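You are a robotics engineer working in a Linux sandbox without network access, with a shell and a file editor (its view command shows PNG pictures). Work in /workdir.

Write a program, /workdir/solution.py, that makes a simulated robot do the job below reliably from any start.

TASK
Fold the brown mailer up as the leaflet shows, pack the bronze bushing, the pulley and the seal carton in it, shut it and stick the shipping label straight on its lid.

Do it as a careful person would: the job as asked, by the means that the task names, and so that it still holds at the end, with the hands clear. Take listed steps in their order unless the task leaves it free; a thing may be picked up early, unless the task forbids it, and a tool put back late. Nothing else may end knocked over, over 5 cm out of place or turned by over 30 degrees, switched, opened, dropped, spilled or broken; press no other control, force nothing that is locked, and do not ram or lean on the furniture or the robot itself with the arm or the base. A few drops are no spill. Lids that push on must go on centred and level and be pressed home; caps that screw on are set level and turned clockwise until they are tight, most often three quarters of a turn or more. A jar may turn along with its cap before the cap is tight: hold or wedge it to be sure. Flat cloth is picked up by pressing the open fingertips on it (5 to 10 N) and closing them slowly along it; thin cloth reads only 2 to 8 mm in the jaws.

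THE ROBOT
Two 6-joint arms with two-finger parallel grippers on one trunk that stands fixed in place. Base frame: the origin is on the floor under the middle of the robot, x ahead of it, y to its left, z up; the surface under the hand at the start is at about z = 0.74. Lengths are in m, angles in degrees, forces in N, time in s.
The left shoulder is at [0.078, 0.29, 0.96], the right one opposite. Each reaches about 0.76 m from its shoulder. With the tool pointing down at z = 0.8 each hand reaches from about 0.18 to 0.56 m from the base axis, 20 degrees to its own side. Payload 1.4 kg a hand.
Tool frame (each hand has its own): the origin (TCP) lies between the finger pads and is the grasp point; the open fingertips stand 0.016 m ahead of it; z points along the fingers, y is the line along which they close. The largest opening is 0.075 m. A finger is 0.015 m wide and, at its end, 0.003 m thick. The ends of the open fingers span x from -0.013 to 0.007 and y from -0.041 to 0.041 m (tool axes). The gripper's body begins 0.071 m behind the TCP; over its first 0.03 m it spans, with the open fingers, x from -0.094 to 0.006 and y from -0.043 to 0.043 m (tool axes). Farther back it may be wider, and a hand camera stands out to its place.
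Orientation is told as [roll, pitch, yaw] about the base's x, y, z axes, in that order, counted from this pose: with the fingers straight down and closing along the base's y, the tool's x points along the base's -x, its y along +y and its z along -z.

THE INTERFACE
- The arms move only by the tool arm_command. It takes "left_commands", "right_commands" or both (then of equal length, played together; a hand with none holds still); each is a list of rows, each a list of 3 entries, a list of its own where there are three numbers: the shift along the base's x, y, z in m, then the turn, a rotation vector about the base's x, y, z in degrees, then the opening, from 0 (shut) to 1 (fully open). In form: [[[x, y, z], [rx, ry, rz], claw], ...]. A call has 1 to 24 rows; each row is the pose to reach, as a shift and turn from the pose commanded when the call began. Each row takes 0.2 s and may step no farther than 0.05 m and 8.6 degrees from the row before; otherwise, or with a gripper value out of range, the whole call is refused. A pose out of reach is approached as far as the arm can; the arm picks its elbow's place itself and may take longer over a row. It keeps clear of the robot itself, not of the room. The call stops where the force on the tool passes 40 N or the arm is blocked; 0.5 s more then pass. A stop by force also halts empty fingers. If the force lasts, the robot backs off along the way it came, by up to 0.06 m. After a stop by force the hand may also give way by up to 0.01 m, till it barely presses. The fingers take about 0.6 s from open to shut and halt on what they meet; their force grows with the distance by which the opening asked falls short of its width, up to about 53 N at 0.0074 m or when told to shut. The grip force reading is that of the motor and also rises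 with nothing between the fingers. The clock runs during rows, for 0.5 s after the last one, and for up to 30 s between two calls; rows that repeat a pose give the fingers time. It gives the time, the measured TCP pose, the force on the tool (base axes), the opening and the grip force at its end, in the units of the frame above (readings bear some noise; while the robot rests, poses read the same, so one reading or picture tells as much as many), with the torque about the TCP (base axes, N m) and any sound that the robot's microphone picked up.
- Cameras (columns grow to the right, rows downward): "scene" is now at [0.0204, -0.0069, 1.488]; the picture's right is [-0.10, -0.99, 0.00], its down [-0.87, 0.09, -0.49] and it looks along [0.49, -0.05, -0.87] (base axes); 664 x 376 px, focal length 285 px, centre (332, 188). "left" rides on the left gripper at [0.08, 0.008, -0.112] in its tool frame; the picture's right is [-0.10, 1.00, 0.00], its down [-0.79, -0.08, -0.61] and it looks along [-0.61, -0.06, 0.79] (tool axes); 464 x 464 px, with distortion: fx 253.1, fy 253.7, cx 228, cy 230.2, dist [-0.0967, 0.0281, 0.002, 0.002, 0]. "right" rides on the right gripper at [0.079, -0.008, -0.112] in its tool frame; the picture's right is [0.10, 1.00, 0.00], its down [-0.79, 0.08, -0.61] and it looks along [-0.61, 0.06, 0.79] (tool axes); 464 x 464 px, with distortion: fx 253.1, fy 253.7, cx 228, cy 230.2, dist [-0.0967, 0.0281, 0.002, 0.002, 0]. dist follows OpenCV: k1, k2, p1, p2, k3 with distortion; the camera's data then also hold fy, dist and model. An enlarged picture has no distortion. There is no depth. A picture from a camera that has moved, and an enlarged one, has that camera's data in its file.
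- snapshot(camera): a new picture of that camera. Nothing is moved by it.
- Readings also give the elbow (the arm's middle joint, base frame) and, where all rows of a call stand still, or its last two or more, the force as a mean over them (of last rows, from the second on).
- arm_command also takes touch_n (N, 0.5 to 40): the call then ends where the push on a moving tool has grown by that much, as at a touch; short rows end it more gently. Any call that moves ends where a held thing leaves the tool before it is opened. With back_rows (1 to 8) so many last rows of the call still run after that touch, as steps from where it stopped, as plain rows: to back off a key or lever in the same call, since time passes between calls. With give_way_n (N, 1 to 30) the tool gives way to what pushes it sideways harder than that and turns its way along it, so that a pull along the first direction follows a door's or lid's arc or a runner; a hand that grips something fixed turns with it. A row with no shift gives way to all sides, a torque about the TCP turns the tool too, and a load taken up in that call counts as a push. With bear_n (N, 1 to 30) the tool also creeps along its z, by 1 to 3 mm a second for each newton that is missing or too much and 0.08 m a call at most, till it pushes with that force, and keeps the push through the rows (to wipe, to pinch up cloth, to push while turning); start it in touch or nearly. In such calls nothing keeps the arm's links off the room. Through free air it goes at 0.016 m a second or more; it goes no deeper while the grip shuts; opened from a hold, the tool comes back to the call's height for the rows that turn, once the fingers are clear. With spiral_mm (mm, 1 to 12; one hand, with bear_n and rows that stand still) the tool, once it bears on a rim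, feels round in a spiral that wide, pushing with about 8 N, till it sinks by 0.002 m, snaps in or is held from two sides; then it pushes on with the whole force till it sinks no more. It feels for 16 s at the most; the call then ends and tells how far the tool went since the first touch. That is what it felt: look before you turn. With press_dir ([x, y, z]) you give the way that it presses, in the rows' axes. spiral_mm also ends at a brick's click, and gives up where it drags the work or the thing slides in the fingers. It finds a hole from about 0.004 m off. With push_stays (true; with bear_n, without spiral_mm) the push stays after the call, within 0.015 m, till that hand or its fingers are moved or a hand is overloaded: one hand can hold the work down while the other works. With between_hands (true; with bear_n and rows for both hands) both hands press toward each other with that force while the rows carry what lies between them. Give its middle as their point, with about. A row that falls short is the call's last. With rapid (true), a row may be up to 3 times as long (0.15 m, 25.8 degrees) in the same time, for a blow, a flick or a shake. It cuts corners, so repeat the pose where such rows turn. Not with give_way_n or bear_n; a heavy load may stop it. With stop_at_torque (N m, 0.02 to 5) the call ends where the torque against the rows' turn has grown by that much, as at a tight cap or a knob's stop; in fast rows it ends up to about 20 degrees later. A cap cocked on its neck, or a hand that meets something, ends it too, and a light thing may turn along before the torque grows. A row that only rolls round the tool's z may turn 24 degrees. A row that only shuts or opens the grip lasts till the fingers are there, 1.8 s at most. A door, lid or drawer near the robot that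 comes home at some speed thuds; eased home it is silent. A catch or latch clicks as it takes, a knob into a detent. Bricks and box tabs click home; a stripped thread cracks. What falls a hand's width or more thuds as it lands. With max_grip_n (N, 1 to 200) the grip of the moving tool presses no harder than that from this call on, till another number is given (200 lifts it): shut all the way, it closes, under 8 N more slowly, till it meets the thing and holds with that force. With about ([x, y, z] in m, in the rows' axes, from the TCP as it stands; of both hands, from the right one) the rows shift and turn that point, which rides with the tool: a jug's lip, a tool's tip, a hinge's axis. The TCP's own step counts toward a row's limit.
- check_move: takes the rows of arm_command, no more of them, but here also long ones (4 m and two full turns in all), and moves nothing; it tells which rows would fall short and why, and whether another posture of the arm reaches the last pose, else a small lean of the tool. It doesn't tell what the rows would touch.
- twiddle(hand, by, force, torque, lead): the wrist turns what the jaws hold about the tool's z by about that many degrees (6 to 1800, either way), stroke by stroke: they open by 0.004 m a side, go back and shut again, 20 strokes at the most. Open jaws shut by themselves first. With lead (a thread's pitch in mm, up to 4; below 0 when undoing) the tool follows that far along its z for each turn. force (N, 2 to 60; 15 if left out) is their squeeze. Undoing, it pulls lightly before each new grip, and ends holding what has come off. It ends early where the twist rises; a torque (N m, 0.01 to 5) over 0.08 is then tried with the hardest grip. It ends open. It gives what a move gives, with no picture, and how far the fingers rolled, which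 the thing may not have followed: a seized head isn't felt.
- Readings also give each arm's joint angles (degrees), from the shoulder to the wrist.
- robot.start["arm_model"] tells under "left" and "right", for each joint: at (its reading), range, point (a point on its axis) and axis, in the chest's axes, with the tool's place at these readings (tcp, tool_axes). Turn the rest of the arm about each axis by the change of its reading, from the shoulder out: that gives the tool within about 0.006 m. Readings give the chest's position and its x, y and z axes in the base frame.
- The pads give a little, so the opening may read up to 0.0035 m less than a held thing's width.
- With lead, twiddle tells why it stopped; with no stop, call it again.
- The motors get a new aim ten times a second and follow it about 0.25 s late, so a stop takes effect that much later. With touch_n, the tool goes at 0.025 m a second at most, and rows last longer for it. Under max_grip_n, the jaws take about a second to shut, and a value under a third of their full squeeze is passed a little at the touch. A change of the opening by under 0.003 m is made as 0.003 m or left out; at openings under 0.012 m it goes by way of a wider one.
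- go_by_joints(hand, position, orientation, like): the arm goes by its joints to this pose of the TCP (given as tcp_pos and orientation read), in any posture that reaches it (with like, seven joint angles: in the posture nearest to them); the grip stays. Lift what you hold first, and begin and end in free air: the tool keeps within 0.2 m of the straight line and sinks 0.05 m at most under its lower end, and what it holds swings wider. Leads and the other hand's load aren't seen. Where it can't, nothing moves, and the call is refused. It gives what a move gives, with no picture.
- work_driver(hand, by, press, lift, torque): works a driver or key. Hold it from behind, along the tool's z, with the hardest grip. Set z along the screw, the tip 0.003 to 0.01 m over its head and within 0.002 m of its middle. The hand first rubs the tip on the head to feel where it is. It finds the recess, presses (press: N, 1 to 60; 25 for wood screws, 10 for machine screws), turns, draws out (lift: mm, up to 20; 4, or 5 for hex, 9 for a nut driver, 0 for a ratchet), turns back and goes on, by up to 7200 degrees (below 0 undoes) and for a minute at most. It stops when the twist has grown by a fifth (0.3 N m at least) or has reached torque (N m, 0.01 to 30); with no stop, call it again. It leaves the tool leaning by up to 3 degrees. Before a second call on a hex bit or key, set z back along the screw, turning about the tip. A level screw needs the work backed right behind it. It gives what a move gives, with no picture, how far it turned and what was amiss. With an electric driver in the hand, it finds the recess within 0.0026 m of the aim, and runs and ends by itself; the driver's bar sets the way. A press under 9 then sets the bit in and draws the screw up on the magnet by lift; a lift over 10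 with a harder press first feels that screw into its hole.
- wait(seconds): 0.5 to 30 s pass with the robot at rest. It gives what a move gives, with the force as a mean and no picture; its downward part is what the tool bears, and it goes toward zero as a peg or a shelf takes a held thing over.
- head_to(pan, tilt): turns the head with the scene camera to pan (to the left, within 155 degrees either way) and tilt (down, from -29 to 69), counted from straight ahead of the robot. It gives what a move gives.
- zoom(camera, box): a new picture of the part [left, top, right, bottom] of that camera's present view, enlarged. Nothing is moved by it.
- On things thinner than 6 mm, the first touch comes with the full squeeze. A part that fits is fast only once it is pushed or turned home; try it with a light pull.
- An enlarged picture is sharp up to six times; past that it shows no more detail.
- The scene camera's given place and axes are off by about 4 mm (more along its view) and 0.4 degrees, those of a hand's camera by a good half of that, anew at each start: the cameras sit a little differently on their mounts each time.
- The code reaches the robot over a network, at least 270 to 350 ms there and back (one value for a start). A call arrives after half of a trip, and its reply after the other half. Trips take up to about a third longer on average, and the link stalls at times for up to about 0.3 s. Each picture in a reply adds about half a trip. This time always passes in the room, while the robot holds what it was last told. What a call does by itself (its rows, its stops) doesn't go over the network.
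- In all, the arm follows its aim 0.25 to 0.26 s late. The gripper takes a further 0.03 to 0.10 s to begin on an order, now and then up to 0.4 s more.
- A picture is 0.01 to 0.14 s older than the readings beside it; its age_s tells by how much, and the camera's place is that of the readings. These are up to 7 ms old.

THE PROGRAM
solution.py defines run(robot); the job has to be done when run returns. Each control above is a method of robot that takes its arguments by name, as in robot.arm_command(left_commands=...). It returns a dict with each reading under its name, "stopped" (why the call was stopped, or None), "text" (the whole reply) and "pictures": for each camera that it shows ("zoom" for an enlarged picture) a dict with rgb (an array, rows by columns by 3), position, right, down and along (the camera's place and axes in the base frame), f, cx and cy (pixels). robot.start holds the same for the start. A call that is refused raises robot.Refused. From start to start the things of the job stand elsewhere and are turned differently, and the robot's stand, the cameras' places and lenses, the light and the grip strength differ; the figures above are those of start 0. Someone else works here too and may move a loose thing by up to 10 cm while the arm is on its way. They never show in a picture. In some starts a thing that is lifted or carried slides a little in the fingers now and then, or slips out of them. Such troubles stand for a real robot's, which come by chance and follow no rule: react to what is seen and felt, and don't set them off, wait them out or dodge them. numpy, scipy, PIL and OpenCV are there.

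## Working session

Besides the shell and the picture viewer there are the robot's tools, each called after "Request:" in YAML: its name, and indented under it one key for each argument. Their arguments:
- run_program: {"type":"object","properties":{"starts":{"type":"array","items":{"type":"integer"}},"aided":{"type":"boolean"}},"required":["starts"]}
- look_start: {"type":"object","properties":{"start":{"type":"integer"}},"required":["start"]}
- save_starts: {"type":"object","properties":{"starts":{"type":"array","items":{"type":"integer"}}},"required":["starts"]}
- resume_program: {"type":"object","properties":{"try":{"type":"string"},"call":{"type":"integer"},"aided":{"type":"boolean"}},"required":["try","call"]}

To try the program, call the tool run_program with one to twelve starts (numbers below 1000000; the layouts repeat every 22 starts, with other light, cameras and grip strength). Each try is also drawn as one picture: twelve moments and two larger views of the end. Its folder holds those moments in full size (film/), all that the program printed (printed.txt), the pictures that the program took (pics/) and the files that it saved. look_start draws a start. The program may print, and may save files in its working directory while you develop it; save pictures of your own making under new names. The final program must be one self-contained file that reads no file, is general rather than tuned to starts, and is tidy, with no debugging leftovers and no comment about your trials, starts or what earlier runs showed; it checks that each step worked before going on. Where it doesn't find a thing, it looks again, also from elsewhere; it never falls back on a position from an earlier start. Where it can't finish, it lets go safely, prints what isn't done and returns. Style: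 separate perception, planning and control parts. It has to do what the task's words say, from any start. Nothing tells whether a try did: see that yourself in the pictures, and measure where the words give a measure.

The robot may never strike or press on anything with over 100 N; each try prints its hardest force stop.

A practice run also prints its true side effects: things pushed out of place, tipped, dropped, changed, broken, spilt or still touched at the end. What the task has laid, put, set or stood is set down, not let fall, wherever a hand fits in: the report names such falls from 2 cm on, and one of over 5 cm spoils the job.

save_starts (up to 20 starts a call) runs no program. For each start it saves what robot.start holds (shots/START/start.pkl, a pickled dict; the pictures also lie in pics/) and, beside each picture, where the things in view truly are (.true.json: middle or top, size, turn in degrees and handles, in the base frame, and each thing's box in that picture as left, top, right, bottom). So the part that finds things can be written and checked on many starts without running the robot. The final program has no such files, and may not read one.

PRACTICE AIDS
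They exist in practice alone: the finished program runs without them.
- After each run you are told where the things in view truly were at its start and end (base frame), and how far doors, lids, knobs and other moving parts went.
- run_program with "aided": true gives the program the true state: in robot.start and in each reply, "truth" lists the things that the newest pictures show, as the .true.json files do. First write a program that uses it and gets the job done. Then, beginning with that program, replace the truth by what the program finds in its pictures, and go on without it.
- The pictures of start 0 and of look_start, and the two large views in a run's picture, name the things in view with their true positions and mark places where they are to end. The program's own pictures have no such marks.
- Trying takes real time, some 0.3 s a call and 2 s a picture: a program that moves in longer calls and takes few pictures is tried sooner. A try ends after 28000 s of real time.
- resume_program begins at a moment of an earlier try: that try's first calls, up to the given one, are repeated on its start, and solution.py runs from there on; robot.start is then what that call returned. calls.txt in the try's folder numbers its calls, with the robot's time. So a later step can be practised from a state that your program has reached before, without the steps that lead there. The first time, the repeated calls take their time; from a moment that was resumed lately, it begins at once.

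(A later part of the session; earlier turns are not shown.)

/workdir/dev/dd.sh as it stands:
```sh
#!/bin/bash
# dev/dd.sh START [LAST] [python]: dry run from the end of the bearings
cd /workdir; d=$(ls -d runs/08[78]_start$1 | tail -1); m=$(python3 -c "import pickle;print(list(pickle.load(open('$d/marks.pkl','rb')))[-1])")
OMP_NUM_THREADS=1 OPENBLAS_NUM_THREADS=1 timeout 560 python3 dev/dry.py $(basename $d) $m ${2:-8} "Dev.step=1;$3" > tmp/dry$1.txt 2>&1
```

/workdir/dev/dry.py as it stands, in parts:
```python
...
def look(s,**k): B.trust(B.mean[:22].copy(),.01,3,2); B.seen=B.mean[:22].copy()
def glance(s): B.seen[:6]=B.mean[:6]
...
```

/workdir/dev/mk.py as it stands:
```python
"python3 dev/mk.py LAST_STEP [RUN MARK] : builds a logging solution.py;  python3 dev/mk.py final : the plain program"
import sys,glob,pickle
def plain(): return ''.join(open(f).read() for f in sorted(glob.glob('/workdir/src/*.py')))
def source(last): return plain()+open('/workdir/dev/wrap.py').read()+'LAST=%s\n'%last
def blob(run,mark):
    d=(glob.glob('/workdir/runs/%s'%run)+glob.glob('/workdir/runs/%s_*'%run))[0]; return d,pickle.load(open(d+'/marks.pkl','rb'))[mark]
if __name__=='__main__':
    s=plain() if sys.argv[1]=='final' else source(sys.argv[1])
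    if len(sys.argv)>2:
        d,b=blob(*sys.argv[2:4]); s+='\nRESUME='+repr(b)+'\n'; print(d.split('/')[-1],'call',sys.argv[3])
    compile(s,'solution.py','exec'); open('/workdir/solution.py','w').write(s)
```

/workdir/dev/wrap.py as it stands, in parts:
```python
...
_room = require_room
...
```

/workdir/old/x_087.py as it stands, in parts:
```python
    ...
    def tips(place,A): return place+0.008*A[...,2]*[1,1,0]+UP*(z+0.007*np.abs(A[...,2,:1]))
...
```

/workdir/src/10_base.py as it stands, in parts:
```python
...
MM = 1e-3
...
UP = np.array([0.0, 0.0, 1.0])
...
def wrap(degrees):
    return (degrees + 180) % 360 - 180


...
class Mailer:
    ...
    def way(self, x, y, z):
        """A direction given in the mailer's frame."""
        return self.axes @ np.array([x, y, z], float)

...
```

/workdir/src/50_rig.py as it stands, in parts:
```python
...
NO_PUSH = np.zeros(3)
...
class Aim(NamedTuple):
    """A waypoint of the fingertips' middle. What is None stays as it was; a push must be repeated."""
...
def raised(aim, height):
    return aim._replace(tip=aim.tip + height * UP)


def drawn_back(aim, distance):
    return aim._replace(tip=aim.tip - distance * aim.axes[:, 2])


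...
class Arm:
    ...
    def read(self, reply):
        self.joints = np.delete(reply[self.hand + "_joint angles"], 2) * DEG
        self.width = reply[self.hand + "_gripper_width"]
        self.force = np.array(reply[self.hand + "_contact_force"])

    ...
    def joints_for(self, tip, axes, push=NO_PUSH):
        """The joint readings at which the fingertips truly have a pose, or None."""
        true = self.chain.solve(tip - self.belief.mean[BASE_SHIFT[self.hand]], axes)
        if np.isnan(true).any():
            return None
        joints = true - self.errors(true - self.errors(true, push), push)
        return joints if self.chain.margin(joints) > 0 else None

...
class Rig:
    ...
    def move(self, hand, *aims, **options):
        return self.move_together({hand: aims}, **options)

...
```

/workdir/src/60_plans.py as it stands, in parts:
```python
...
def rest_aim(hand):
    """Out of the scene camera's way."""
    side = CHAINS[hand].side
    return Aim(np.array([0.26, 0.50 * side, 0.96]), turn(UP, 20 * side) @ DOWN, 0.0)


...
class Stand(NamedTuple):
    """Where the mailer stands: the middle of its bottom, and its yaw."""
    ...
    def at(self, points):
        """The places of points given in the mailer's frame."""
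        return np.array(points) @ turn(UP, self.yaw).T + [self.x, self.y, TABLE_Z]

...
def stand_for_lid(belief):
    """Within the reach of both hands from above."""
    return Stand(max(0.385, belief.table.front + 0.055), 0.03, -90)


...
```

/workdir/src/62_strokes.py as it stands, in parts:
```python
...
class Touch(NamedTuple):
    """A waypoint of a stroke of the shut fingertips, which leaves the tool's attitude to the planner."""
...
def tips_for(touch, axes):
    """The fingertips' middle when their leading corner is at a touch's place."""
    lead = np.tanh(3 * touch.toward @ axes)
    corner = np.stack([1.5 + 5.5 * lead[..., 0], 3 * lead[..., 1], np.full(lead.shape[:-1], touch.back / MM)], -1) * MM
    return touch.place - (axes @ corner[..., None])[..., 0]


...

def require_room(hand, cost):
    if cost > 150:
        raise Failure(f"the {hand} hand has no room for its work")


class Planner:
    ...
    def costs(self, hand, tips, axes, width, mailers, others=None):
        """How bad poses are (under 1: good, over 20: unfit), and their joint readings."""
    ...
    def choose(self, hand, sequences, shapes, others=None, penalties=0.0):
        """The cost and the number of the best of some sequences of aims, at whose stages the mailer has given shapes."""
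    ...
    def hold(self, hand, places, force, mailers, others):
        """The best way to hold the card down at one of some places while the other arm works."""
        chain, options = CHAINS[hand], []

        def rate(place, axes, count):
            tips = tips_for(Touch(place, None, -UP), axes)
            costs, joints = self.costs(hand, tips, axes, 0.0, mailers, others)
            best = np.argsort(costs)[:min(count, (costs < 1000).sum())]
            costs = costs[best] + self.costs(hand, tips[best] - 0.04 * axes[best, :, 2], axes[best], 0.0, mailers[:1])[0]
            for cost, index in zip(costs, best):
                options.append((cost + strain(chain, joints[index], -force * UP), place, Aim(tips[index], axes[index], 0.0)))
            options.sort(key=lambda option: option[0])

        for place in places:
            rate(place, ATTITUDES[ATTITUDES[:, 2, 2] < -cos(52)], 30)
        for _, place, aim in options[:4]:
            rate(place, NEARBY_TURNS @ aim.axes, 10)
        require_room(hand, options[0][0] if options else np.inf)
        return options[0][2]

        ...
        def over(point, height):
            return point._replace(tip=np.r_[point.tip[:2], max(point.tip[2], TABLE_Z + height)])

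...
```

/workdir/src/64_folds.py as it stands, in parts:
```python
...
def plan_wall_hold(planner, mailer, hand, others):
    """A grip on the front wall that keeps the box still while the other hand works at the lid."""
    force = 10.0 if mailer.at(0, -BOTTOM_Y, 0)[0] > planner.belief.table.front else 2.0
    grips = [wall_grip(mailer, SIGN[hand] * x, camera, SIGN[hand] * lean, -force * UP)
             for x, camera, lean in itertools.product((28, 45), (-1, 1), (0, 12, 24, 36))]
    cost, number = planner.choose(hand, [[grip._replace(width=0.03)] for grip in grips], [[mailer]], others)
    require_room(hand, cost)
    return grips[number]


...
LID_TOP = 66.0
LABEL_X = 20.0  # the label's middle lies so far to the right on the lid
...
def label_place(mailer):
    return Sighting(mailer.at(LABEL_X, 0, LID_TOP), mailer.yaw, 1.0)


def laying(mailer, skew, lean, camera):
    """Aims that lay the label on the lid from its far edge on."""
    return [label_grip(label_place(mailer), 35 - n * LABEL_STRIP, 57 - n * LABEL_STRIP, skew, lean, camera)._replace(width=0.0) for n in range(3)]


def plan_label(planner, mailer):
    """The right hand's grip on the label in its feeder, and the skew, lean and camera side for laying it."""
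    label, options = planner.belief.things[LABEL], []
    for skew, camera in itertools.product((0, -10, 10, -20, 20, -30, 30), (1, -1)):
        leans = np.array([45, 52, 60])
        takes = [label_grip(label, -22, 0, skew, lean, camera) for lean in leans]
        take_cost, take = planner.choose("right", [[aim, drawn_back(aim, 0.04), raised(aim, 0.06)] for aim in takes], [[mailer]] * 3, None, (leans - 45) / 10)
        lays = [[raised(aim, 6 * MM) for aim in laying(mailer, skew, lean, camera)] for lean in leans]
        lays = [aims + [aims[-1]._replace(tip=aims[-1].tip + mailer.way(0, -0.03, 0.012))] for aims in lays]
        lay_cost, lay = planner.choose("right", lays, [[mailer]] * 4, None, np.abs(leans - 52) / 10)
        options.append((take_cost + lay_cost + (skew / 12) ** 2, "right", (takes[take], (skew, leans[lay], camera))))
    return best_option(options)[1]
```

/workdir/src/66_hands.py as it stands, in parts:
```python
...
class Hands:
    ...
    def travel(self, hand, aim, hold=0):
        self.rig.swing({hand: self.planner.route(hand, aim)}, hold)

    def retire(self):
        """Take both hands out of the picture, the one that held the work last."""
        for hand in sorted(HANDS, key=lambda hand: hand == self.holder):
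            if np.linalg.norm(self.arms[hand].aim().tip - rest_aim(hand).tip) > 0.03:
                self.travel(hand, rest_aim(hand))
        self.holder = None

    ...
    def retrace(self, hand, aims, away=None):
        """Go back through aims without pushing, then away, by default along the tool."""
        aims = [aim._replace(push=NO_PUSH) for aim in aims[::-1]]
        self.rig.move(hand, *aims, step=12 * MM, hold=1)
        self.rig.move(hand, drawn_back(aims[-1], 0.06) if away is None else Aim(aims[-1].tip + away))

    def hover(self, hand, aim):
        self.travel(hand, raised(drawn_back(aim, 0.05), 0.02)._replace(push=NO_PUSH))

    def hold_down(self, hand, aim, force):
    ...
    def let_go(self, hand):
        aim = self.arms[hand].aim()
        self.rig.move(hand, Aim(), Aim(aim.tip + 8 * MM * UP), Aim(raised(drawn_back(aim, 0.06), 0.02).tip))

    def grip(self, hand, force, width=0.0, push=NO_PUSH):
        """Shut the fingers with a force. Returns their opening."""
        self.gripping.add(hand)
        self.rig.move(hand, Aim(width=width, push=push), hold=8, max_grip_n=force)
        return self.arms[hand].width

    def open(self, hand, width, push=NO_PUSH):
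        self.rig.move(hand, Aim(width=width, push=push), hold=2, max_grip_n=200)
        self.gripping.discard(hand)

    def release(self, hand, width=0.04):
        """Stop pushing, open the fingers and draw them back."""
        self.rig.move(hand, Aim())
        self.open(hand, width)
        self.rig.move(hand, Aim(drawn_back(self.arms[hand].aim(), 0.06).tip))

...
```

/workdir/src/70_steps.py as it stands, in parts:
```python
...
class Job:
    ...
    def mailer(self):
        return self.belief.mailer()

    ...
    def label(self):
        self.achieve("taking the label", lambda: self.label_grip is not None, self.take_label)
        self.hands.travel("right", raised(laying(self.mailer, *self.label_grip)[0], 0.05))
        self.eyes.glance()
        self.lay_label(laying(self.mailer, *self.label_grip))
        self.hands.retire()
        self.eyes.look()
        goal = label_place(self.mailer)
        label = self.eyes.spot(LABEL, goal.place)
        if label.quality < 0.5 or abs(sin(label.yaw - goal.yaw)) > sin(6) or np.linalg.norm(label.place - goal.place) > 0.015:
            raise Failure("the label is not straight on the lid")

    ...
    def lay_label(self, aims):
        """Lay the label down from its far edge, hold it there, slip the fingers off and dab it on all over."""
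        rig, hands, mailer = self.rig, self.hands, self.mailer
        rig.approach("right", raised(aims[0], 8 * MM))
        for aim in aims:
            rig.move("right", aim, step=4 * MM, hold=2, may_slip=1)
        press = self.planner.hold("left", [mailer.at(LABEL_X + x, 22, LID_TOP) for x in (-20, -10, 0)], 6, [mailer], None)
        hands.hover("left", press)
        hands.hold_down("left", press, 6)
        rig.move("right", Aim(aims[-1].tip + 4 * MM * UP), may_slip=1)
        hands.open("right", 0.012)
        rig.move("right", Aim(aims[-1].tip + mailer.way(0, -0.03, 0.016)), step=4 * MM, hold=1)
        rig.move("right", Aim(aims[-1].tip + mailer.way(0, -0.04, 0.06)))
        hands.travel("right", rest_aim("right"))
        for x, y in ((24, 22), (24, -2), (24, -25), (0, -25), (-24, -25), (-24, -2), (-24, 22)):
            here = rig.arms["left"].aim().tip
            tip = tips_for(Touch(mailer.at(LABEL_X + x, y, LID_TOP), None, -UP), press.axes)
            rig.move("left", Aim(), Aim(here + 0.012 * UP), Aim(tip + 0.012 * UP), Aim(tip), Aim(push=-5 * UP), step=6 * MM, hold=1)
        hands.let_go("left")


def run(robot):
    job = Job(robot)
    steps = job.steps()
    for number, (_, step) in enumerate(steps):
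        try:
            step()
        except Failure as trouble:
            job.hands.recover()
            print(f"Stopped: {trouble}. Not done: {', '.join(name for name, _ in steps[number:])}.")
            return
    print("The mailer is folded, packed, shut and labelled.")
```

```bash
cd /workdir && python3 - <<'E'
p='src/62_strokes.py'; s=open(p).read()
s=s.replace('''def require_room(hand, cost):
    if cost > 150:''','''def clear_of(aim):
    """Where a hand waits before it takes an aim, and after it."""
    return raised(drawn_back(aim, 0.05), 0.02)._replace(push=NO_PUSH)


def require_room(hand, cost, limit=150):
    if cost > limit:''')
s=s.replace("self.costs(hand, tips[best] - 0.04 * axes[best, :, 2], axes[best], 0.0, mailers[:1])[0]","self.costs(hand, tips[best] - 0.05 * axes[best, :, 2] + 0.02 * UP, axes[best], 0.0, mailers[:1])[0]")
s=s.replace("require_room(hand, options[0][0] if options else np.inf)","require_room(hand, options[0][0] if options else np.inf, 600)")
open(p,'w').write(s)
p='src/64_folds.py'; s=open(p).read()
s=s.replace('''    cost, number = planner.choose(hand, [[grip._replace(width=0.03)] for grip in grips], [[mailer]], others)
    require_room(hand, cost)''','''    cost, number = planner.choose(hand, [[grip._replace(width=0.03), clear_of(grip)] for grip in grips], [[mailer]] * 2, others)
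    require_room(hand, cost, 600)''')
s=s.replace('''        lays = [aims + [aims[-1]._replace(tip=aims[-1].tip + mailer.way(0, -0.03, 0.012))] for aims in lays]
        lay_cost, lay = planner.choose("right", lays, [[mailer]] * 4, None, np.abs(leans - 52) / 10)''','''        lays = [aims + slipping_off(mailer, aims[-1]) for aims in lays]
        lay_cost, lay = planner.choose("right", lays, [[mailer]] * 5, None, np.abs(leans - 52) / 10)''')
s=s.replace('''def plan_label(planner, mailer):''','''def slipping_off(mailer, last):
    """Aims that draw the opened fingers off the laid label's near edge."""
    return [last._replace(tip=last.tip + mailer.way(*way), width=0.012) for way in ((0, -0.03, 0.016), (0.03, -0.03, 0.04))]


def dabs(planner, mailer):
    """Aims with which the left fingertips press the label on all over."""
    places = [mailer.at(LABEL_X + x, y, LID_TOP) for x, y in ((0, 0), (24, 22), (24, -2), (24, -25), (0, -25), (-24, -25), (-24, -2), (-24, 22))]
    axes = planner.hold("left", places[1:2], 5, [mailer], None).axes
    return [Aim(tips_for(Touch(place, None, -UP), axes), axes, 0.0) for place in places]


def plan_label(planner, mailer):''')
open(p,'w').write(s)
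p='src/66_hands.py'; s=open(p).read()
s=s.replace('''        self.rig.move(hand, drawn_back(aims[-1], 0.06) if away is None else Aim(aims[-1].tip + away))

    def hover(self, hand, aim):
        self.travel(hand, raised(drawn_back(aim, 0.05), 0.02)._replace(push=NO_PUSH))
''','''        self.withdraw(hand, -0.06 * aims[-1].axes[:, 2] if away is None else away)

    def withdraw(self, hand, way, *first):
        """After some first aims, go as much of a way as the arm's reach allows."""
        aim = self.arms[hand].aim()
        shares = [share for share in (1, 0.8, 0.6, 0.4, 0.2) if self.arms[hand].joints_for(aim.tip + share * way, aim.axes) is not None]
        self.rig.move(hand, *first, Aim(aim.tip + max(shares, default=0) * way))

    def hover(self, hand, aim):
        self.travel(hand, clear_of(aim))
''')
s=s.replace('''        self.rig.move(hand, Aim(), Aim(aim.tip + 8 * MM * UP), Aim(raised(drawn_back(aim, 0.06), 0.02).tip))''','''        self.withdraw(hand, clear_of(aim).tip - aim.tip, Aim(), Aim(aim.tip + 8 * MM * UP))''')
s=s.replace('''        self.rig.move(hand, Aim(drawn_back(self.arms[hand].aim(), 0.06).tip))''','''        self.withdraw(hand, -0.06 * self.arms[hand].aim().axes[:, 2])''')
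open(p,'w').write(s)
p='src/70_steps.py'; s=open(p).read()
a=s.index("        self.lay_label(laying(self.mailer, *self.label_grip))")
b=s.index("        goal = label_place(self.mailer)")
s=s[:a]+'''        self.lay_label(laying(self.mailer, *self.label_grip))
        self.dab_label()
        self.hands.retire()
        self.eyes.look()
'''+s[b:]
a=s.index('        rig.move("right", Aim(aims[-1].tip + mailer.way(0, -0.03, 0.016))')
b=s.index("def run(robot)")
s=s[:a]+'''        rig.move("right", *slipping_off(mailer, aims[-1]), step=6 * MM, hold=1)
        hands.let_go("left")
        hands.travel("left", rest_aim("left"))
        hands.retire()

    def dab_label(self):
        self.eyes.glance()
        aims = dabs(self.planner, self.mailer)
        self.hands.hover("left", aims[0])
        for aim in aims:
            self.rig.move("left", raised(aim, 0.012))
            self.rig.move("left", aim, Aim(push=-5 * UP), Aim(push=-5 * UP), Aim(push=-5 * UP), Aim(), raised(aim, 0.012), step=6 * MM)
        self.hands.let_go("left")


'''+s[b:]
s=s.replace('"""Lay the label down from its far edge, hold it there, slip the fingers off and dab it on all over."""','"""Lay the label down from its far edge, hold it there and slip the fingers off."""')
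open(p,'w').write(s)
p='src/60_plans.py'; s=open(p).read()
s=s.replace("return Stand(max(0.385, belief.table.front + 0.055), 0.03, -90)","return Stand(max(0.395, belief.table.front + 0.055), 0.03, -90)")
open(p,'w').write(s)
p='dev/wrap.py'; s=open(p).read()
s=s.replace("def require_room(hand, cost):","def require_room(hand, cost, *a):").replace("    _room(hand, cost)","    _room(hand, cost, *a)")
open(p,'w').write(s)
E
dev/dd.sh 4 & dev/dd.sh 10; wait; dev/dd.sh 8 & dev/dd.sh 6; wait; for s in 4 10 8 6; do echo "=== $s"; cut -c1-160 tmp/dry$s.txt | grep -v '^ *#.*[>=]\|carry lean\|plan left z .0.0, 0.0\|pinch' | tail -22; done
```

```text
=== 4
  cost left 9 stroke<held_stroke
  cost left 9 stroke<held_stroke
  ! ['fold_ear', 'enter', 'move', 'move_together'] ['left'] gap 80 margin 15 low 92 body -1
  cost right 10 stroke<held_stroke
  cost right 10 stroke<held_stroke
  ! ['fold_ear', 'enter', 'travel', 'swing'] ['right'] gap 70 margin 18 low 140 body -0
  ! ['fold_ear', 'enter', 'move', 'move_together'] ['right'] gap 60 margin 63 low 85 body -4
  ! ['roll', 'follow', 'move', 'move_together'] ['left'] gap 23 margin 44 low 87 body 53
  cost right 36 plan_wall_hold<hold_front_wall
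  cost left 13 best_option<best_option
  plan left z [0.34, 0.16, -0.93] x [-0.9, 0.1, -0.3] cost 5.0
  label (0, np.int64(52), 1) take lean 45 cost 0.3
! ['label', 'lay_label', 'move', 'move_together'] ['right'] gap 34 margin 43 low 96 body -0
ok 484 58 s
=== 10
  cost left 8 stroke<held_stroke
  cost left 8 stroke<held_stroke
  ! ['held_stroke', 'hold_down', 'move', 'move_together'] ['left'] gap 425 margin 13 low 22 body -8
  ! ['let_go', 'withdraw', 'move', 'move_together'] ['left'] gap 101 margin 10 low 13 body -8
  cost right 126 plan_wall_hold<hold_front_wall
  cost left 14 best_option<best_option
  plan left z [0.34, 0.16, -0.93] x [-0.9, 0.1, -0.3] cost 5.0
  label (0, np.int64(52), 1) take lean 45 cost 0.3
! ['label', 'lay_label', 'move', 'move_together'] ['right'] gap 30 margin 40 low 96 body -0
ok 481 57 s
=== 8
  cost left 8 stroke<held_stroke
  ! ['held_stroke', 'hold_down', 'move', 'move_together'] ['right'] gap 212 margin 55 low 48 body -1
  cost left 8 stroke<held_stroke
  ! ['held_stroke', 'hold_down', 'move', 'move_together'] ['left'] gap 427 margin 15 low 22 body -7
  ! ['let_go', 'withdraw', 'move', 'move_together'] ['left'] gap 101 margin 12 low 12 body -7
  ! ['fold_ear', 'enter', 'travel', 'swing'] ['right'] gap 69 margin 14 low 140 body -0
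  ! ['fold_ear', 'enter', 'move', 'move_together'] ['right'] gap 48 margin 64 low 85 body -4
  cost left 18 best_option<best_option
  plan left z [0.34, 0.16, -0.93] x [-0.9, 0.1, -0.3] cost 5.0
  label (10, np.int64(52), 1) take lean 46 cost 1.0
! ['label', 'lay_label', 'move', 'move_together'] ['right'] gap 35 margin 37 low 86 body -3
ok 494 56 s
=== 6
  ! ['raise_wall', 'enter', 'travel', 'swing'] ['right'] gap 90 margin 13 low 123 body -2
  ! ['raise_front_wall', 'raise_wall', 'move', 'move_together'] ['right'] gap 43 margin 48 low 64 body -2
  ! ['raise_front_wall', 'raise_wall', 'move', 'move_together'] ['right'] gap 44 margin 49 low 70 body -1
  ! ['raise_wall', 'retrace', 'move', 'move_together'] ['right'] gap 33 margin 44 low 54 body -1
  ! ['let_go', 'withdraw', 'move', 'move_together'] ['left'] gap 74 margin 11 low 12 body -7
  ! ['fold_ear', 'enter', 'travel', 'swing'] ['right'] gap 100 margin 14 low 131 body -1
  ! ['fold_ear', 'enter', 'move', 'move_together'] ['right'] gap 66 margin 49 low 79 body -0
  ! ['enter', 'approach', 'move', 'move_together'] ['right'] gap 63 margin 53 low 70 body -3
  cost right 11 plan_wall_hold<hold_front_wall
  cost left 15 best_option<best_option
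  plan left z [0.34, 0.16, -0.93] x [-0.9, 0.1, -0.3] cost 5.0
  cost right 19 best_option<best_option
  label (-30, np.int64(60), -1) take lean 52 cost 19.5
  ! ['act', 'take_label', 'travel', 'swing'] ['right'] gap 530 margin 1 low 134 body 84
  ! ['act', 'take_label', 'move', 'move_together'] ['right'] gap 530 margin 3 low 87 body 125
! ['label', 'lay_label', 'move', 'move_together'] ['right'] gap 285 margin 9 low 72 body -2
! ['label', 'lay_label', 'move', 'move_together'] ['right'] gap 286 margin 9 low 60 body -13
! ['label', 'lay_label', 'move', 'move_together'] ['right'] gap 286 margin 9 low 49 body -15
! ['label', 'lay_label', 'move', 'move_together'] ['right'] gap 37 margin 9 low 53 body -15
! ['open_', 'open', 'move', 'move_together'] ['right'] gap 33 margin 9 low 53 body -15
! ['label', 'lay_label', 'move', 'move_together'] ['right'] gap 36 margin 7 low 55 body -20
ok 502 57 s
```

```bash
cd /workdir && python3 dev/mk.py 8
```

```text
(no output)
```

Request:
run_program:
  starts: [5,8,10,6]
  aided: true

```text
start 5: the program ran to its end; ended at 1276 s after 537 calls; force stops 4, the hardest at 58 N; side effects: none; picture: runs/088_start5/film.png
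truly, at the start (base frame, m): brown mailer middle [0.353, 0.16, 0.741], turned -91.0 degrees; bronze bushing middle [0.293, 0.471, 0.749], turned 61.0 degrees; brown mailer inside top [0.357, 0.16, 0.743], turned -91.0 degrees; pulley middle [0.457, 0.446, 0.748], turned 45.0 degrees; seal carton middle [0.604, 0.357, 0.748], turned 109.0 degrees; shipping label middle [0.375, -0.267, 0.815], turned -94.0 degrees; label feeder middle [0.423, -0.27, 0.777], turned -94.0 degrees; brown mailer left front ear middle [0.274, 0.275, 0.741], turned to -0.0 degrees (shut 90.0, open 0.0); brown mailer left outer wall middle [0.356, 0.285, 0.741], turned to -0.0 degrees (shut 90.0, open 0.0); brown mailer left wall top middle [0.357, 0.32, 0.741], turned to -0.0 degrees (shut 90.0, open 0.0); brown mailer left inner wall middle [0.358, 0.354, 0.741], turned to -0.0 degrees (shut 90.0, open 0.0); brown mailer front wall middle [0.27, 0.162, 0.741], turned to 0.0 degrees (shut 90.0, open 0.0); brown mailer left back ear middle [0.437, 0.271, 0.741], turned to 0.0 degrees (shut 90.0, open 0.0); brown mailer back wall middle [0.436, 0.158, 0.741], turned to -0.0 degrees (shut 90.0, open 0.0); brown mailer right front ear middle [0.269, 0.05, 0.741], turned to -0.0 degrees (shut 90.0, open 0.0); brown mailer left lid wing middle [0.52, 0.261, 0.741], turned to 0.0 degrees (shut 90.0, open 0.0)
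truly, at the end (base frame, m): brown mailer middle [0.373, 0.13, 0.741], turned -90.0 degrees; bronze bushing middle [0.293, 0.471, 0.749], turned 61.0 degrees; brown mailer inside top [0.377, 0.13, 0.743], turned -90.0 degrees; pulley middle [0.457, 0.446, 0.748], turned 45.0 degrees; seal carton middle [0.269, 0.554, 0.748], turned 149.0 degrees; shipping label middle [0.375, -0.267, 0.815], turned -94.0 degrees; brown mailer left inner wall middle [0.372, 0.324, 0.742], turned to 0.0 degrees (shut 90.0, open 0.0); brown mailer left wall top middle [0.372, 0.29, 0.742], turned to 0.0 degrees (shut 90.0, open 0.0); brown mailer left lid wing middle [0.443, 0.236, 0.851], turned to 1.2 degrees (shut 90.0, open 0.0); label feeder middle [0.423, -0.27, 0.777], turned -94.0 degrees; brown mailer left outer wall middle [0.372, 0.255, 0.742], turned to 0.1 degrees (shut 90.0, open 0.0); brown mailer left front ear middle [0.343, 0.218, 0.772], turned to 95.7 degrees (shut 90.0, open 0.0); brown mailer left back ear middle [0.402, 0.225, 0.772], turned to 77.5 degrees (shut 90.0, open 0.0); brown mailer front wall middle [0.321, 0.13, 0.773], turned to 89.8 degrees (shut 90.0, open 0.0); brown mailer tuck flap middle [0.462, 0.131, 0.925], turned to 24.1 degrees (shut 90.0, open 0.0); brown mailer lid middle [0.444, 0.131, 0.851], turned to -20.7 degrees (shut 90.0, open 0.0)
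truly, parts that move: brown mailer left front ear turns from 90 (shut) to 0 (open) degrees: -0 at the start, -78.9 to 172 on the way, 95.7 at the end; brown mailer left outer wall turns from 90 (shut) to 0 (open) degrees: -0 at the start, -0 to 0.3 on the way, 0.1 at the end; brown mailer left wall top turns from 90 (shut) to 0 (open) degrees: -0 at the start, -0 to 0.1 on the way, 0 at the end; brown mailer left inner wall turns from 90 (shut) to 0 (open) degrees: -0 at the start, -0 to 0.1 on the way, 0 at the end; brown mailer front wall turns from 90 (shut) to 0 (open) degrees: 0 at the start, 0 to 161.6 on the way, 89.8 at the end; brown mailer left back ear turns from 90 (shut) to 0 (open) degrees: 0 at the start, -62.2 to 172 on the way, 77.5 at the end; brown mailer back wall turns from 90 (shut) to 0 (open) degrees: -0 at the start, -0 to 156.9 on the way, 88.8 at the end; brown mailer right front ear turns from 90 (shut) to 0 (open) degrees: -0 at the start, -78.9 to 172 on the way, 89.4 at the end

start 8: the program ran to its end; ended at 1303 s after 569 calls; force stops 2, the hardest at 46 N; side effects: none; picture: runs/088_start8/film.png
truly, at the start (base frame, m): brown mailer middle [0.4, 0.042, 0.741], turned -87.0 degrees; bronze bushing middle [0.482, 0.263, 0.749], turned 91.0 degrees; brown mailer inside top [0.404, 0.042, 0.743], turned -87.0 degrees; pulley middle [0.33, 0.369, 0.748], turned -67.0 degrees; seal carton middle [0.436, 0.342, 0.748], turned 1.0 degrees; shipping label middle [0.414, -0.281, 0.815], turned -88.0 degrees; brown mailer left inner wall middle [0.388, 0.235, 0.741], turned to -0.0 degrees (shut 90.0, open 0.0); brown mailer left wall top middle [0.39, 0.201, 0.741], turned to -0.0 degrees (shut 90.0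, open 0.0); brown mailer left front ear middle [0.312, 0.149, 0.741], turned to -0.0 degrees (shut 90.0, open 0.0); brown mailer left outer wall middle [0.392, 0.166, 0.741], turned to -0.0 degrees (shut 90.0, open 0.0); brown mailer right front ear middle [0.325, -0.076, 0.741], turned to -0.0 degrees (shut 90.0, open 0.0); brown mailer front wall middle [0.317, 0.037, 0.741], turned to 0.0 degrees (shut 90.0, open 0.0); brown mailer right outer wall middle [0.407, -0.083, 0.741], turned to -0.0 degrees (shut 90.0, open 0.0); brown mailer left back ear middle [0.475, 0.159, 0.741], turned to 0.0 degrees (shut 90.0, open 0.0); brown mailer right wall top middle [0.409, -0.118, 0.741], turned to -0.0 degrees (shut 90.0, open 0.0); brown mailer right inner wall middle [0.411, -0.152, 0.741], turned to -0.0 degrees (shut 90.0, open 0.0)
truly, at the end (base frame, m): brown mailer middle [0.381, 0.138, 0.741], turned -90.0 degrees; bronze bushing middle [0.4, 0.595, 0.749], turned 142.0 degrees; brown mailer inside top [0.385, 0.138, 0.743], turned -90.0 degrees; pulley middle [0.268, 0.577, 0.748], turned -37.0 degrees; seal carton middle [0.343, 0.534, 0.748], turned -70.0 degrees; shipping label middle [0.414, -0.281, 0.815], turned -88.0 degrees; brown mailer left inner wall middle [0.38, 0.332, 0.742], turned to 0.0 degrees (shut 90.0, open 0.0); brown mailer left wall top middle [0.38, 0.298, 0.742], turned to 0.0 degrees (shut 90.0, open 0.0); brown mailer left lid wing middle [0.455, 0.243, 0.849], turned to 1.1 degrees (shut 90.0, open 0.0); brown mailer left front ear middle [0.351, 0.233, 0.771], turned to 78.1 degrees (shut 90.0, open 0.0); brown mailer left outer wall middle [0.38, 0.263, 0.742], turned to 0.0 degrees (shut 90.0, open 0.0); label feeder middle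 [0.461, -0.28, 0.777], turned -88.0 degrees; brown mailer left back ear middle [0.41, 0.226, 0.772], turned to 96.5 degrees (shut 90.0, open 0.0); brown mailer front wall middle [0.329, 0.138, 0.773], turned to 90.3 degrees (shut 90.0, open 0.0); brown mailer tuck flap middle [0.48, 0.138, 0.922], turned to 19.9 degrees (shut 90.0, open 0.0); brown mailer lid middle [0.455, 0.138, 0.849], turned to -25.1 degrees (shut 90.0, open 0.0)
truly, parts that move: brown mailer left inner wall turns from 90 (shut) to 0 (open) degrees: -0 at the start, -0 to -0 on the way, 0 at the end; brown mailer left wall top turns from 90 (shut) to 0 (open) degrees: -0 at the start, -0 to -0 on the way, 0 at the end; brown mailer left front ear turns from 90 (shut) to 0 (open) degrees: -0 at the start, -78.9 to 172 on the way, 78.1 at the end; brown mailer left outer wall turns from 90 (shut) to 0 (open) degrees: -0 at the start, -0 to 0.1 on the way, 0 at the end; brown mailer right front ear turns from 90 (shut) to 0 (open) degrees: -0 at the start, -78.9 to 172 on the way, 89.5 at the end; brown mailer front wall turns from 90 (shut) to 0 (open) degrees: 0 at the start, 0 to 161.7 on the way, 90.3 at the end; brown mailer right outer wall turns from 90 (shut) to 0 (open) degrees: -0 at the start, -0.1 to 90.6 on the way, 89.6 at the end; brown mailer left back ear turns from 90 (shut) to 0 (open) degrees: 0 at the start, -63.2 to 172 on the way, 96.5 at the end

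start 10: the program ran to its end; ended at 686 s after 339 calls; force stops 0; side effects: mp box on the floor; picture: runs/088_start10/film.png
truly, at the start (base frame, m): brown mailer middle [0.492, 0.094, 0.741], turned -76.0 degrees; bronze bushing middle [0.465, 0.484, 0.749], turned 74.0 degrees; brown mailer inside top [0.496, 0.095, 0.743], turned -76.0 degrees; pulley middle [0.456, 0.389, 0.748], turned -90.0 degrees; seal carton middle [0.572, 0.316, 0.748], turned 110.0 degrees; brown mailer right front ear middle [0.441, -0.036, 0.741], turned to -0.0 degrees (shut 90.0, open 0.0); brown mailer front wall middle [0.412, 0.073, 0.741], turned to 0.0 degrees (shut 90.0, open 0.0); brown mailer left front ear middle [0.385, 0.182, 0.741], turned to -0.0 degrees (shut 90.0, open 0.0); brown mailer right outer wall middle [0.523, -0.028, 0.741], turned to -0.0 degrees (shut 90.0, open 0.0); brown mailer right wall top middle [0.532, -0.061, 0.741], turned to -0.0 degrees (shut 90.0, open 0.0); brown mailer right inner wall middle [0.54, -0.094, 0.741], turned to -0.0 degrees (shut 90.0, open 0.0); brown mailer left outer wall middle [0.461, 0.215, 0.741], turned to -0.0 degrees (shut 90.0, open 0.0); brown mailer right back ear middle [0.599, 0.005, 0.741], turned to 0.0 degrees (shut 90.0, open 0.0); brown mailer left wall top middle [0.453, 0.248, 0.741], turned to -0.0 degrees (shut 90.0, open 0.0); brown mailer back wall middle [0.573, 0.114, 0.741], turned to -0.0 degrees (shut 90.0, open 0.0); brown mailer left inner wall middle [0.444, 0.281, 0.741], turned to -0.0 degrees (shut 90.0, open 0.0)
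truly, at the end (base frame, m): brown mailer middle [0.251, -0.259, 0.076], turned 174.0 degrees; bronze bushing middle [0.465, 0.484, 0.749], turned 74.0 degrees; brown mailer inside top [0.251, -0.261, 0.072], turned 174.0 degrees; pulley middle [0.372, 0.532, 0.748], turned -69.0 degrees; seal carton middle [0.433, 0.591, 0.748], turned -60.0 degrees; shipping label middle [0.572, -0.244, 0.815], turned -80.0 degrees
truly, parts that move: brown mailer right front ear turns from 90 (shut) to 0 (open) degrees: -0 at the start, -69.6 to 0.2 on the way, -39 at the end; brown mailer front wall turns from 90 (shut) to 0 (open) degrees: 0 at the start, 0 to 158.4 on the way, 93.8 at the end; brown mailer left front ear turns from 90 (shut) to 0 (open) degrees: -0 at the start, -62.2 to -0 on the way, -34.4 at the end; brown mailer right outer wall turns from 90 (shut) to 0 (open) degrees: -0 at the start, -0.1 to 0.2 on the way, -0.1 at the end; brown mailer right wall top turns from 90 (shut) to 0 (open) degrees: -0 at the start, -0 to -0 on the way, -0 at the end; brown mailer right inner wall turns from 90 (shut) to 0 (open) degrees: -0 at the start, -0 to -0 on the way, 0 at the end; brown mailer left outer wall turns from 90 (shut) to 0 (open) degrees: -0 at the start, -0.3 to -0 on the way, -0.3 at the end; brown mailer right back ear turns from 90 (shut) to 0 (open) degrees: 0 at the start, -74.1 to 0.1 on the way, -41.6 at the end

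start 6: the program ran to its end; ended at 281 s after 143 calls; force stops 0; side effects: none; picture: runs/088_start6/film.png
truly, at the start (base frame, m): brown mailer middle [0.545, 0.021, 0.741], turned 80.0 degrees; bronze bushing middle [0.336, 0.26, 0.749], turned -6.0 degrees; brown mailer inside top [0.541, 0.022, 0.743], turned 80.0 degrees; pulley middle [0.624, 0.361, 0.748], turned 3.0 degrees; seal carton middle [0.437, 0.252, 0.748], turned 59.0 degrees; shipping label middle [0.448, -0.389, 0.815], turned -59.0 degrees; brown mailer right lid wing middle [0.401, 0.153, 0.741], turned to 0.0 degrees (shut 90.0, open 0.0); brown mailer left lid wing middle [0.365, -0.054, 0.741], turned to 0.0 degrees (shut 90.0, open 0.0); brown mailer tuck flap middle [0.307, 0.063, 0.741], turned to -0.0 degrees (shut 90.0, open 0.0); brown mailer left back ear middle [0.446, -0.076, 0.741], turned to 0.0 degrees (shut 90.0, open 0.0); brown mailer lid middle [0.383, 0.049, 0.741], turned to -0.0 degrees (shut 90.0, open 0.0); brown mailer right back ear middle [0.484, 0.146, 0.741], turned to 0.0 degrees (shut 90.0, open 0.0); brown mailer back wall middle [0.463, 0.036, 0.741], turned to -0.0 degrees (shut 90.0, open 0.0); brown mailer left wall top middle [0.518, -0.136, 0.741], turned to -0.0 degrees (shut 90.0, open 0.0); brown mailer left inner wall middle [0.512, -0.17, 0.741], turned to -0.0 degrees (shut 90.0, open 0.0); brown mailer left outer wall middle [0.524, -0.102, 0.741], turned to -0.0 degrees (shut 90.0, open 0.0)
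truly, at the end (base frame, m): brown mailer middle [0.545, 0.021, 0.741], turned 80.0 degrees; bronze bushing middle [0.4, 0.529, 0.749], turned 35.0 degrees; brown mailer inside top [0.541, 0.022, 0.743], turned 80.0 degrees; pulley middle [0.315, 0.525, 0.748], turned -18.0 degrees; seal carton middle [0.427, 0.257, 0.748], turned 56.0 degrees; shipping label middle [0.448, -0.389, 0.815], turned -59.0 degrees; label feeder middle [0.489, -0.365, 0.777], turned -59.0 degrees; brown mailer right lid wing middle [0.401, 0.153, 0.741], turned to 0.0 degrees (shut 90.0, open 0.0)
truly, parts that move: brown mailer right lid wing turns from 90 (shut) to 0 (open) degrees: 0 at the start, 0 to 0 on the way, 0 at the end; brown mailer left lid wing turns from 90 (shut) to 0 (open) degrees: 0 at the start, 0 to 0 on the way, 0 at the end; brown mailer tuck flap turns from 90 (shut) to 0 (open) degrees: -0 at the start, -0 to -0 on the way, -0 at the end; brown mailer left back ear turns from 90 (shut) to 0 (open) degrees: 0 at the start, 0 to 0 on the way, 0 at the end; brown mailer lid turns from 90 (shut) to 0 (open) degrees: -0 at the start, -0 to -0 on the way, -0 at the end; brown mailer right back ear turns from 90 (shut) to 0 (open) degrees: 0 at the start, 0 to 0 on the way, 0 at the end; brown mailer back wall turns from 90 (shut) to 0 (open) degrees: -0 at the start, -0 to -0 on the way, -0 at the end; brown mailer left wall top turns from 90 (shut) to 0 (open) degrees: -0 at the start, -0 to -0 on the way, -0 at the end
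```

```bash
cd /workdir && for s in 6 10; do echo "=== $s"; tail -n +8 runs/088_start$s/log.txt | cut -c1-210 | head -75; done
```

```text
=== 6
#47 == laying out the blank (94 s)
#47 > setting the pulley aside
  #48 spot pulley p23 (627,364,-74) q0.95 true (624,361,748,3) tilt 0
  carry lean 28 cost 12.4
  #50 hand pulley p24 (626,367,-70) q0.95 true (624,361,748,3) tilt 0
  #66 spot pulley p25 (317,530,-84) q0.94 true (315,525,748,-18) tilt 0
#67 look p26 1s (545,21,80) d(2,2,0)  
#67 > setting the bronze bushing aside
  #68 spot bronze bushing p27 (338,263,-51) q0.81 true (336,260,749,-6) tilt 0
  carry lean 0 cost 0.0
  #71 hand bronze bushing p28 (341,264,-87) q0.77 true (336,260,749,-6) tilt 0
  #88 spot bronze bushing p29 (403,532,-68) q0.96 true (400,529,749,35) tilt 0
#89 look p30 1s (545,21,80) d(2,2,0)  
#89 > setting the seal carton aside
  #90 spot seal carton p31 (439,254,57) q0.85 true (437,252,748,59) tilt 0
  carry lean 0 cost 0.0
  #92 hand seal carton p32 (440,255,59) q0.89 true (437,252,748,59) tilt 0
!! Trouble with setting the seal carton aside: the seal carton is not square in the grip
#107 look p33 1s (545,21,80) d(2,2,0)  
#107 > setting the seal carton aside
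  #108 spot seal carton p34 (432,257,56) q0.85 true (430,255,748,56) tilt 0
  carry lean 0 cost 0.0
  #110 hand seal carton p35 (433,258,56) q0.90 true (430,255,748,56) tilt 0
!! Trouble with setting the seal carton aside: the seal carton is not square in the grip
#124 look p36 1s (545,21,80) d(2,2,0)  
#124 > setting the seal carton aside
  #125 spot seal carton p37 (431,258,56) q0.86 true (428,256,748,56) tilt 0
  carry lean 0 cost 0.0
  #127 hand seal carton p38 (431,259,56) q0.90 true (428,256,748,56) tilt 0
!! Trouble with setting the seal carton aside: the seal carton is not square in the grip
#143 look p39 1s (545,21,80) d(2,2,0)  
FAILED setting the seal carton aside did not come right
calls 143 real 239 s
=== 10
#51 == laying out the blank (96 s)
#51 > setting the pulley aside
  #52 spot pulley p23 (449,391,-50) q0.94 true (456,389,748,-90) tilt 0
  carry lean 0 cost 0.0
  #55 hand pulley p24 (449,393,-45) q0.85 true (456,389,748,-90) tilt 0
  #70 spot pulley p25 (365,536,-74) q0.94 true (372,532,748,-69) tilt 0
#71 look p26 1s (492,94,-76) d(-6,1,0)  
#71 > setting the seal carton aside
  #72 spot seal carton p27 (565,318,-69) q0.84 true (572,316,748,110) tilt 0
  carry lean 0 cost 0.0
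  #74 hand seal carton p28 (566,319,-71) q0.87 true (572,316,748,110) tilt 0
  #92 spot seal carton p29 (426,593,-62) q0.82 true (433,591,748,-60) tilt 0
#93 look p30 1s (492,94,-76) d(-6,1,0)  
#93 > dragging the blank
  #97 glance p31 1s (492,94,-76) d(-6,1,0)  
  #101 glance p32 1s (412,60,-62) d(-6,2,0)  
  #103 glance p33 1s (399,50,-60) d(-6,2,0)  
#107 look p34 1s (395,49,-59) d(-6,2,0)  
#107 == folding the front and back walls (218 s)
#107 > the tuck flap
  pinch left [-30. 214.] z [0.34, 0.0, -0.94] tilt 52 cost 3.3
  #109 glance p35 1s (395,49,-59) d(-6,2,0)  
#118 look p36 1s (379,46,-60) d(-7,2,0) tf=23 
#118 > the front wall
  pinch left [ 40. -52.] z [0.17, -0.0, -0.98] tilt 52 cost 2.3
  #120 glance p37 1s (379,46,-60) d(-6,2,0)  
#129 look p38 1s (381,49,-60) d(-6,2,0) fw=26 
#129 > the back wall
  #129 > dragging the blank
    #132 glance p39 1s (381,49,-60) d(-6,2,0)  
    #136 glance p40 1s (392,49,-60) d(-6,1,-0)  
  #140 look p41 1s (392,49,-60) d(-6,2,-0)  
  #143 glance p42 1s (392,49,-60) d(-6,2,-0)  
  #146 glance p43 1s (392,49,-60) d(-6,2,-0)  
#170 look p44 2s (404,52,-62) d(-6,2,-0) bw=94 lbe=-42 l=-22 rbe=-42 ERR bw+8 l-18
#170 > the front wall
  #173 glance p46 2s (403,-8,-55) d(-5,2,-0)  
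!! Trouble with the front wall: the mailer has been moved
#181 look p47 1s (403,-8,-55) d(-5,1,-0) bw=89 ERR bw+6 l-16 tf+7
#181 > the front wall
  #184 glance p49 4s (387,-41,-43) d(-5,2,0)  
!! Trouble with the front wall: the mailer has been moved
#192 look p50 1s (384,-41,-42) d(-5,1,0) bw=92 lbe=-33 ERR l-9
#192 > the front wall
  cost left 30 hold<held_stroke
  #195 glance p51 1s (384,-41,-42) d(-5,1,0)  
  #198 glance p52 1s (385,-41,-42) d(-5,1,-0)  
#222 look p53 1s (386,-41,-42) d(-6,2,-0) bw=88 fw=94 lfe=-34 rfe=-39 
#222 == folding the ears (574 s)
#222 > the left back ear
  #222 > shifting the mailer
    plan left z [0.0, 0.0, -1.0] x [-1.0, 0.0, 0.0] cost 0.0
    #225 glance p55 3s (351,-83,-26 tilt 7) d(-158,-9,9)  
  !! Trouble with shifting the mailer: the mailer has been moved
  #234 look p57 3s (334,-107,-18) d(-5,1,0) bw=112 l=-19 ERR bw-16 l-7 tf+116
  #234 > shifting the mailer
    plan left z [0.34, 0.0, -0.94] x [-0.9, -0.0, -0.3] cost 0.0
    #236 EXTRA {'heard': 'thud, thud'}
    #238 glance p59 2s (251,-259,174 tilt 83) d(-43,340,-161)  
  !! Trouble with shifting the mailer: the mailer has been moved
  #249 look p62 5s (251,-259,174 tilt 83) d(-184,340,-161) bw=116 ERR bw-20 fw+9 tf+116
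  #249 > shifting the mailer
    cost left 3574 best_option<best_option
  !! Trouble with shifting the mailer: the left hand has no room for its work
  #258 look p65 5s (251,-259,174 tilt 83) d(-183,340,-161)  ERR bw-21 fw+10 tf+116
!! Trouble with the left back ear: shifting the mailer did not come right
#267 look p68 5s (251,-259,174 tilt 83) d(-183,340,-161)  ERR bw-21 fw+10 l-5 tf+116
#267 > the left back ear
  #267 > shifting the mailer
    cost left 3483 best_option<best_option
  !! Trouble with shifting the mailer: the left hand has no room for its work
  #276 look p71 5s (251,-259,174 tilt 83) d(-184,340,-161)  ERR bw-18 fw+10 l-5 tf+116
  #276 > shifting the mailer
    cost left 3653 best_option<best_option
  !! Trouble with shifting the mailer: the left hand has no room for its work
```

```bash
cd /workdir && grep -n "" runs/088_start10/trace.txt | awk -F'#' '$2+0>=160 && $2+0<=183 || $2+0>=220 && $2+0<=238' | cut -d: -f2- | cut -c1-170; echo; awk -F'#' '$2+0>=92 && $2+0<=104' runs/088_start6/trace.txt | cut -c1-150; cat dev/mont.py
```

```text
#160 l [-70 9 33] lag[-1 -5 -2] F[-1 10 13] w0  bw=145 lbe=-21 l=-39
#161 l [-71 5 26] lag[-0 -6 -1] F[-1 9 18] w0  bw=153 lbe=-49 l=-45
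#164 l [-72 88 39] lag[1 1 1] F[-0 -3 2] w0  bw=149 lbe=-47 rbe=-47
#165 l [-141 89 47] lag[-1 1 3] F[1 4 -2] w0  
#166 r [0 -51 64] lag[1 -0 1] F[-1 2 -0] w0 (404,52,-62) bw=94 lbe=-42 l=-22
#167 l [-450 114 220] lag[-3 1 -0] F[-0 2 2] w0  rbe=-42
#169 r [416 -383 218] lag[-1 0 2] F[1 -0 -2] w0  
#171 l [-93 11 65] lag[2 2 2] F[0 0 2] w0 (403,-8,-55) bw=89 lW=-1
#174 l [-173 42 127] lag[-1 2 1] F[0 -1 -2] w0  
#175 l [-495 175 219] lag[1 1 1] F[1 -2 -2] w0  
#178 r [327 -395 221] lag[-0 -1 -1] F[-1 -1 -1] w0  
#182 l [-102 12 61] lag[-1 -3 -3] F[-1 1 2] w0 (387,-41,-43) bw=92 lbe=-31
#221 l [-454 320 221] lag[2 -2 -1] F[-1 -3 -1] w0  
#223 l [-38 -53 89] lag[-2 2 1] F[-6 2 0] w40 (352,-83,-26 tilt 7) bw=132 l=-19
#226 l [105 75 164] lag[1 -1 0] F[-5 5 -2] w40 (334,-107,-18 tilt 4) bw=112
#227 l [-117 587 218] lag[3 -2 2] F[1 3 1] w0 (334,-107,-18) 
#230 r [186 -370 223] lag[-0 1 -3] F[1 -1 -0] w0  
#236 l [6 -52 83] lag[2 -0 4] F[0 0 2] w40 (251,-259,174 tilt 83) bw=116

#93 l [208 150 28] lag[2 -4 1] F[-0 1 2] w75  
#94 l [209 147 14] lag[1 -1 0] F[1 0 0] w75  
#95 l [209 147 13] lag[0 -2 1] F[0 2 1] w75  
#96 l [210 147 12] lag[-0 -1 2] F[-0 1 0] w75  
#97 l [211 148 0] lag[-1 -2 -1] F[0 1 6] w75  
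#98 l [211 147 0] lag[-1 -1 -1] F[0 -0 4] w45  
#99 l [213 153 1] lag[-3 -7 -2] F[1 3 6] w60  
#100 l [213 153 75] lag[-1 -1 1] F[-0 -0 -2] w60  
#101 l [420 366 216] lag[0 -1 4] F[2 -2 1] w0  
#104 r [-568 192 221] lag[3 2 -1] F[1 1 -0] w0  
import sys,pickle,cv2,numpy as np,glob
def lastrun(): return sorted(glob.glob('/workdir/runs/*'),key=lambda s:int(s.split('/')[-1].split('_')[0]))[-1]
def mont(ims,cols=2,w=664,out='/workdir/tmp/a.png'):
    ims=[cv2.resize(i,(w,int(i.shape[0]*w/i.shape[1])),interpolation=cv2.INTER_AREA) if i.shape[1]>w else i for i in ims]
    rows=[]
    for k in range(0,len(ims),cols):
        r=ims[k:k+cols]; H=max(i.shape[0] for i in r)
        r=np.hstack([np.pad(i,((0,H-i.shape[0]),(0,0),(0,0))) for i in r]); rows.append(r)
    W=max(r.shape[1] for r in rows)
    cv2.imwrite(out,np.vstack([np.pad(r,((0,0),(0,W-r.shape[1]),(0,0))) for r in rows]))
if __name__=='__main__':
    a=sys.argv[1:]; cols=int(a[0]); w=int(a[1]); run=lastrun()
    if len(a)>3: run=glob.glob('/workdir/runs/%s_*'%a[3])[0]
    fs=sorted(f for f in glob.glob(run+'/pics/*.png') if not f.split('/')[-1].startswith('000'))
    idx=eval('list(np.r_[%s])'%a[2]) if len(a)>2 and a[2]!='all' else range(len(fs))
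    ims=[]
    for i in idx:
        if i>=len(fs): continue
        im=cv2.imread(fs[i]); cv2.putText(im,str(i),(5,30),0,1,(0,255,255),2); ims.append(im)
    print(run,len(fs)); mont(ims,cols,w)
```

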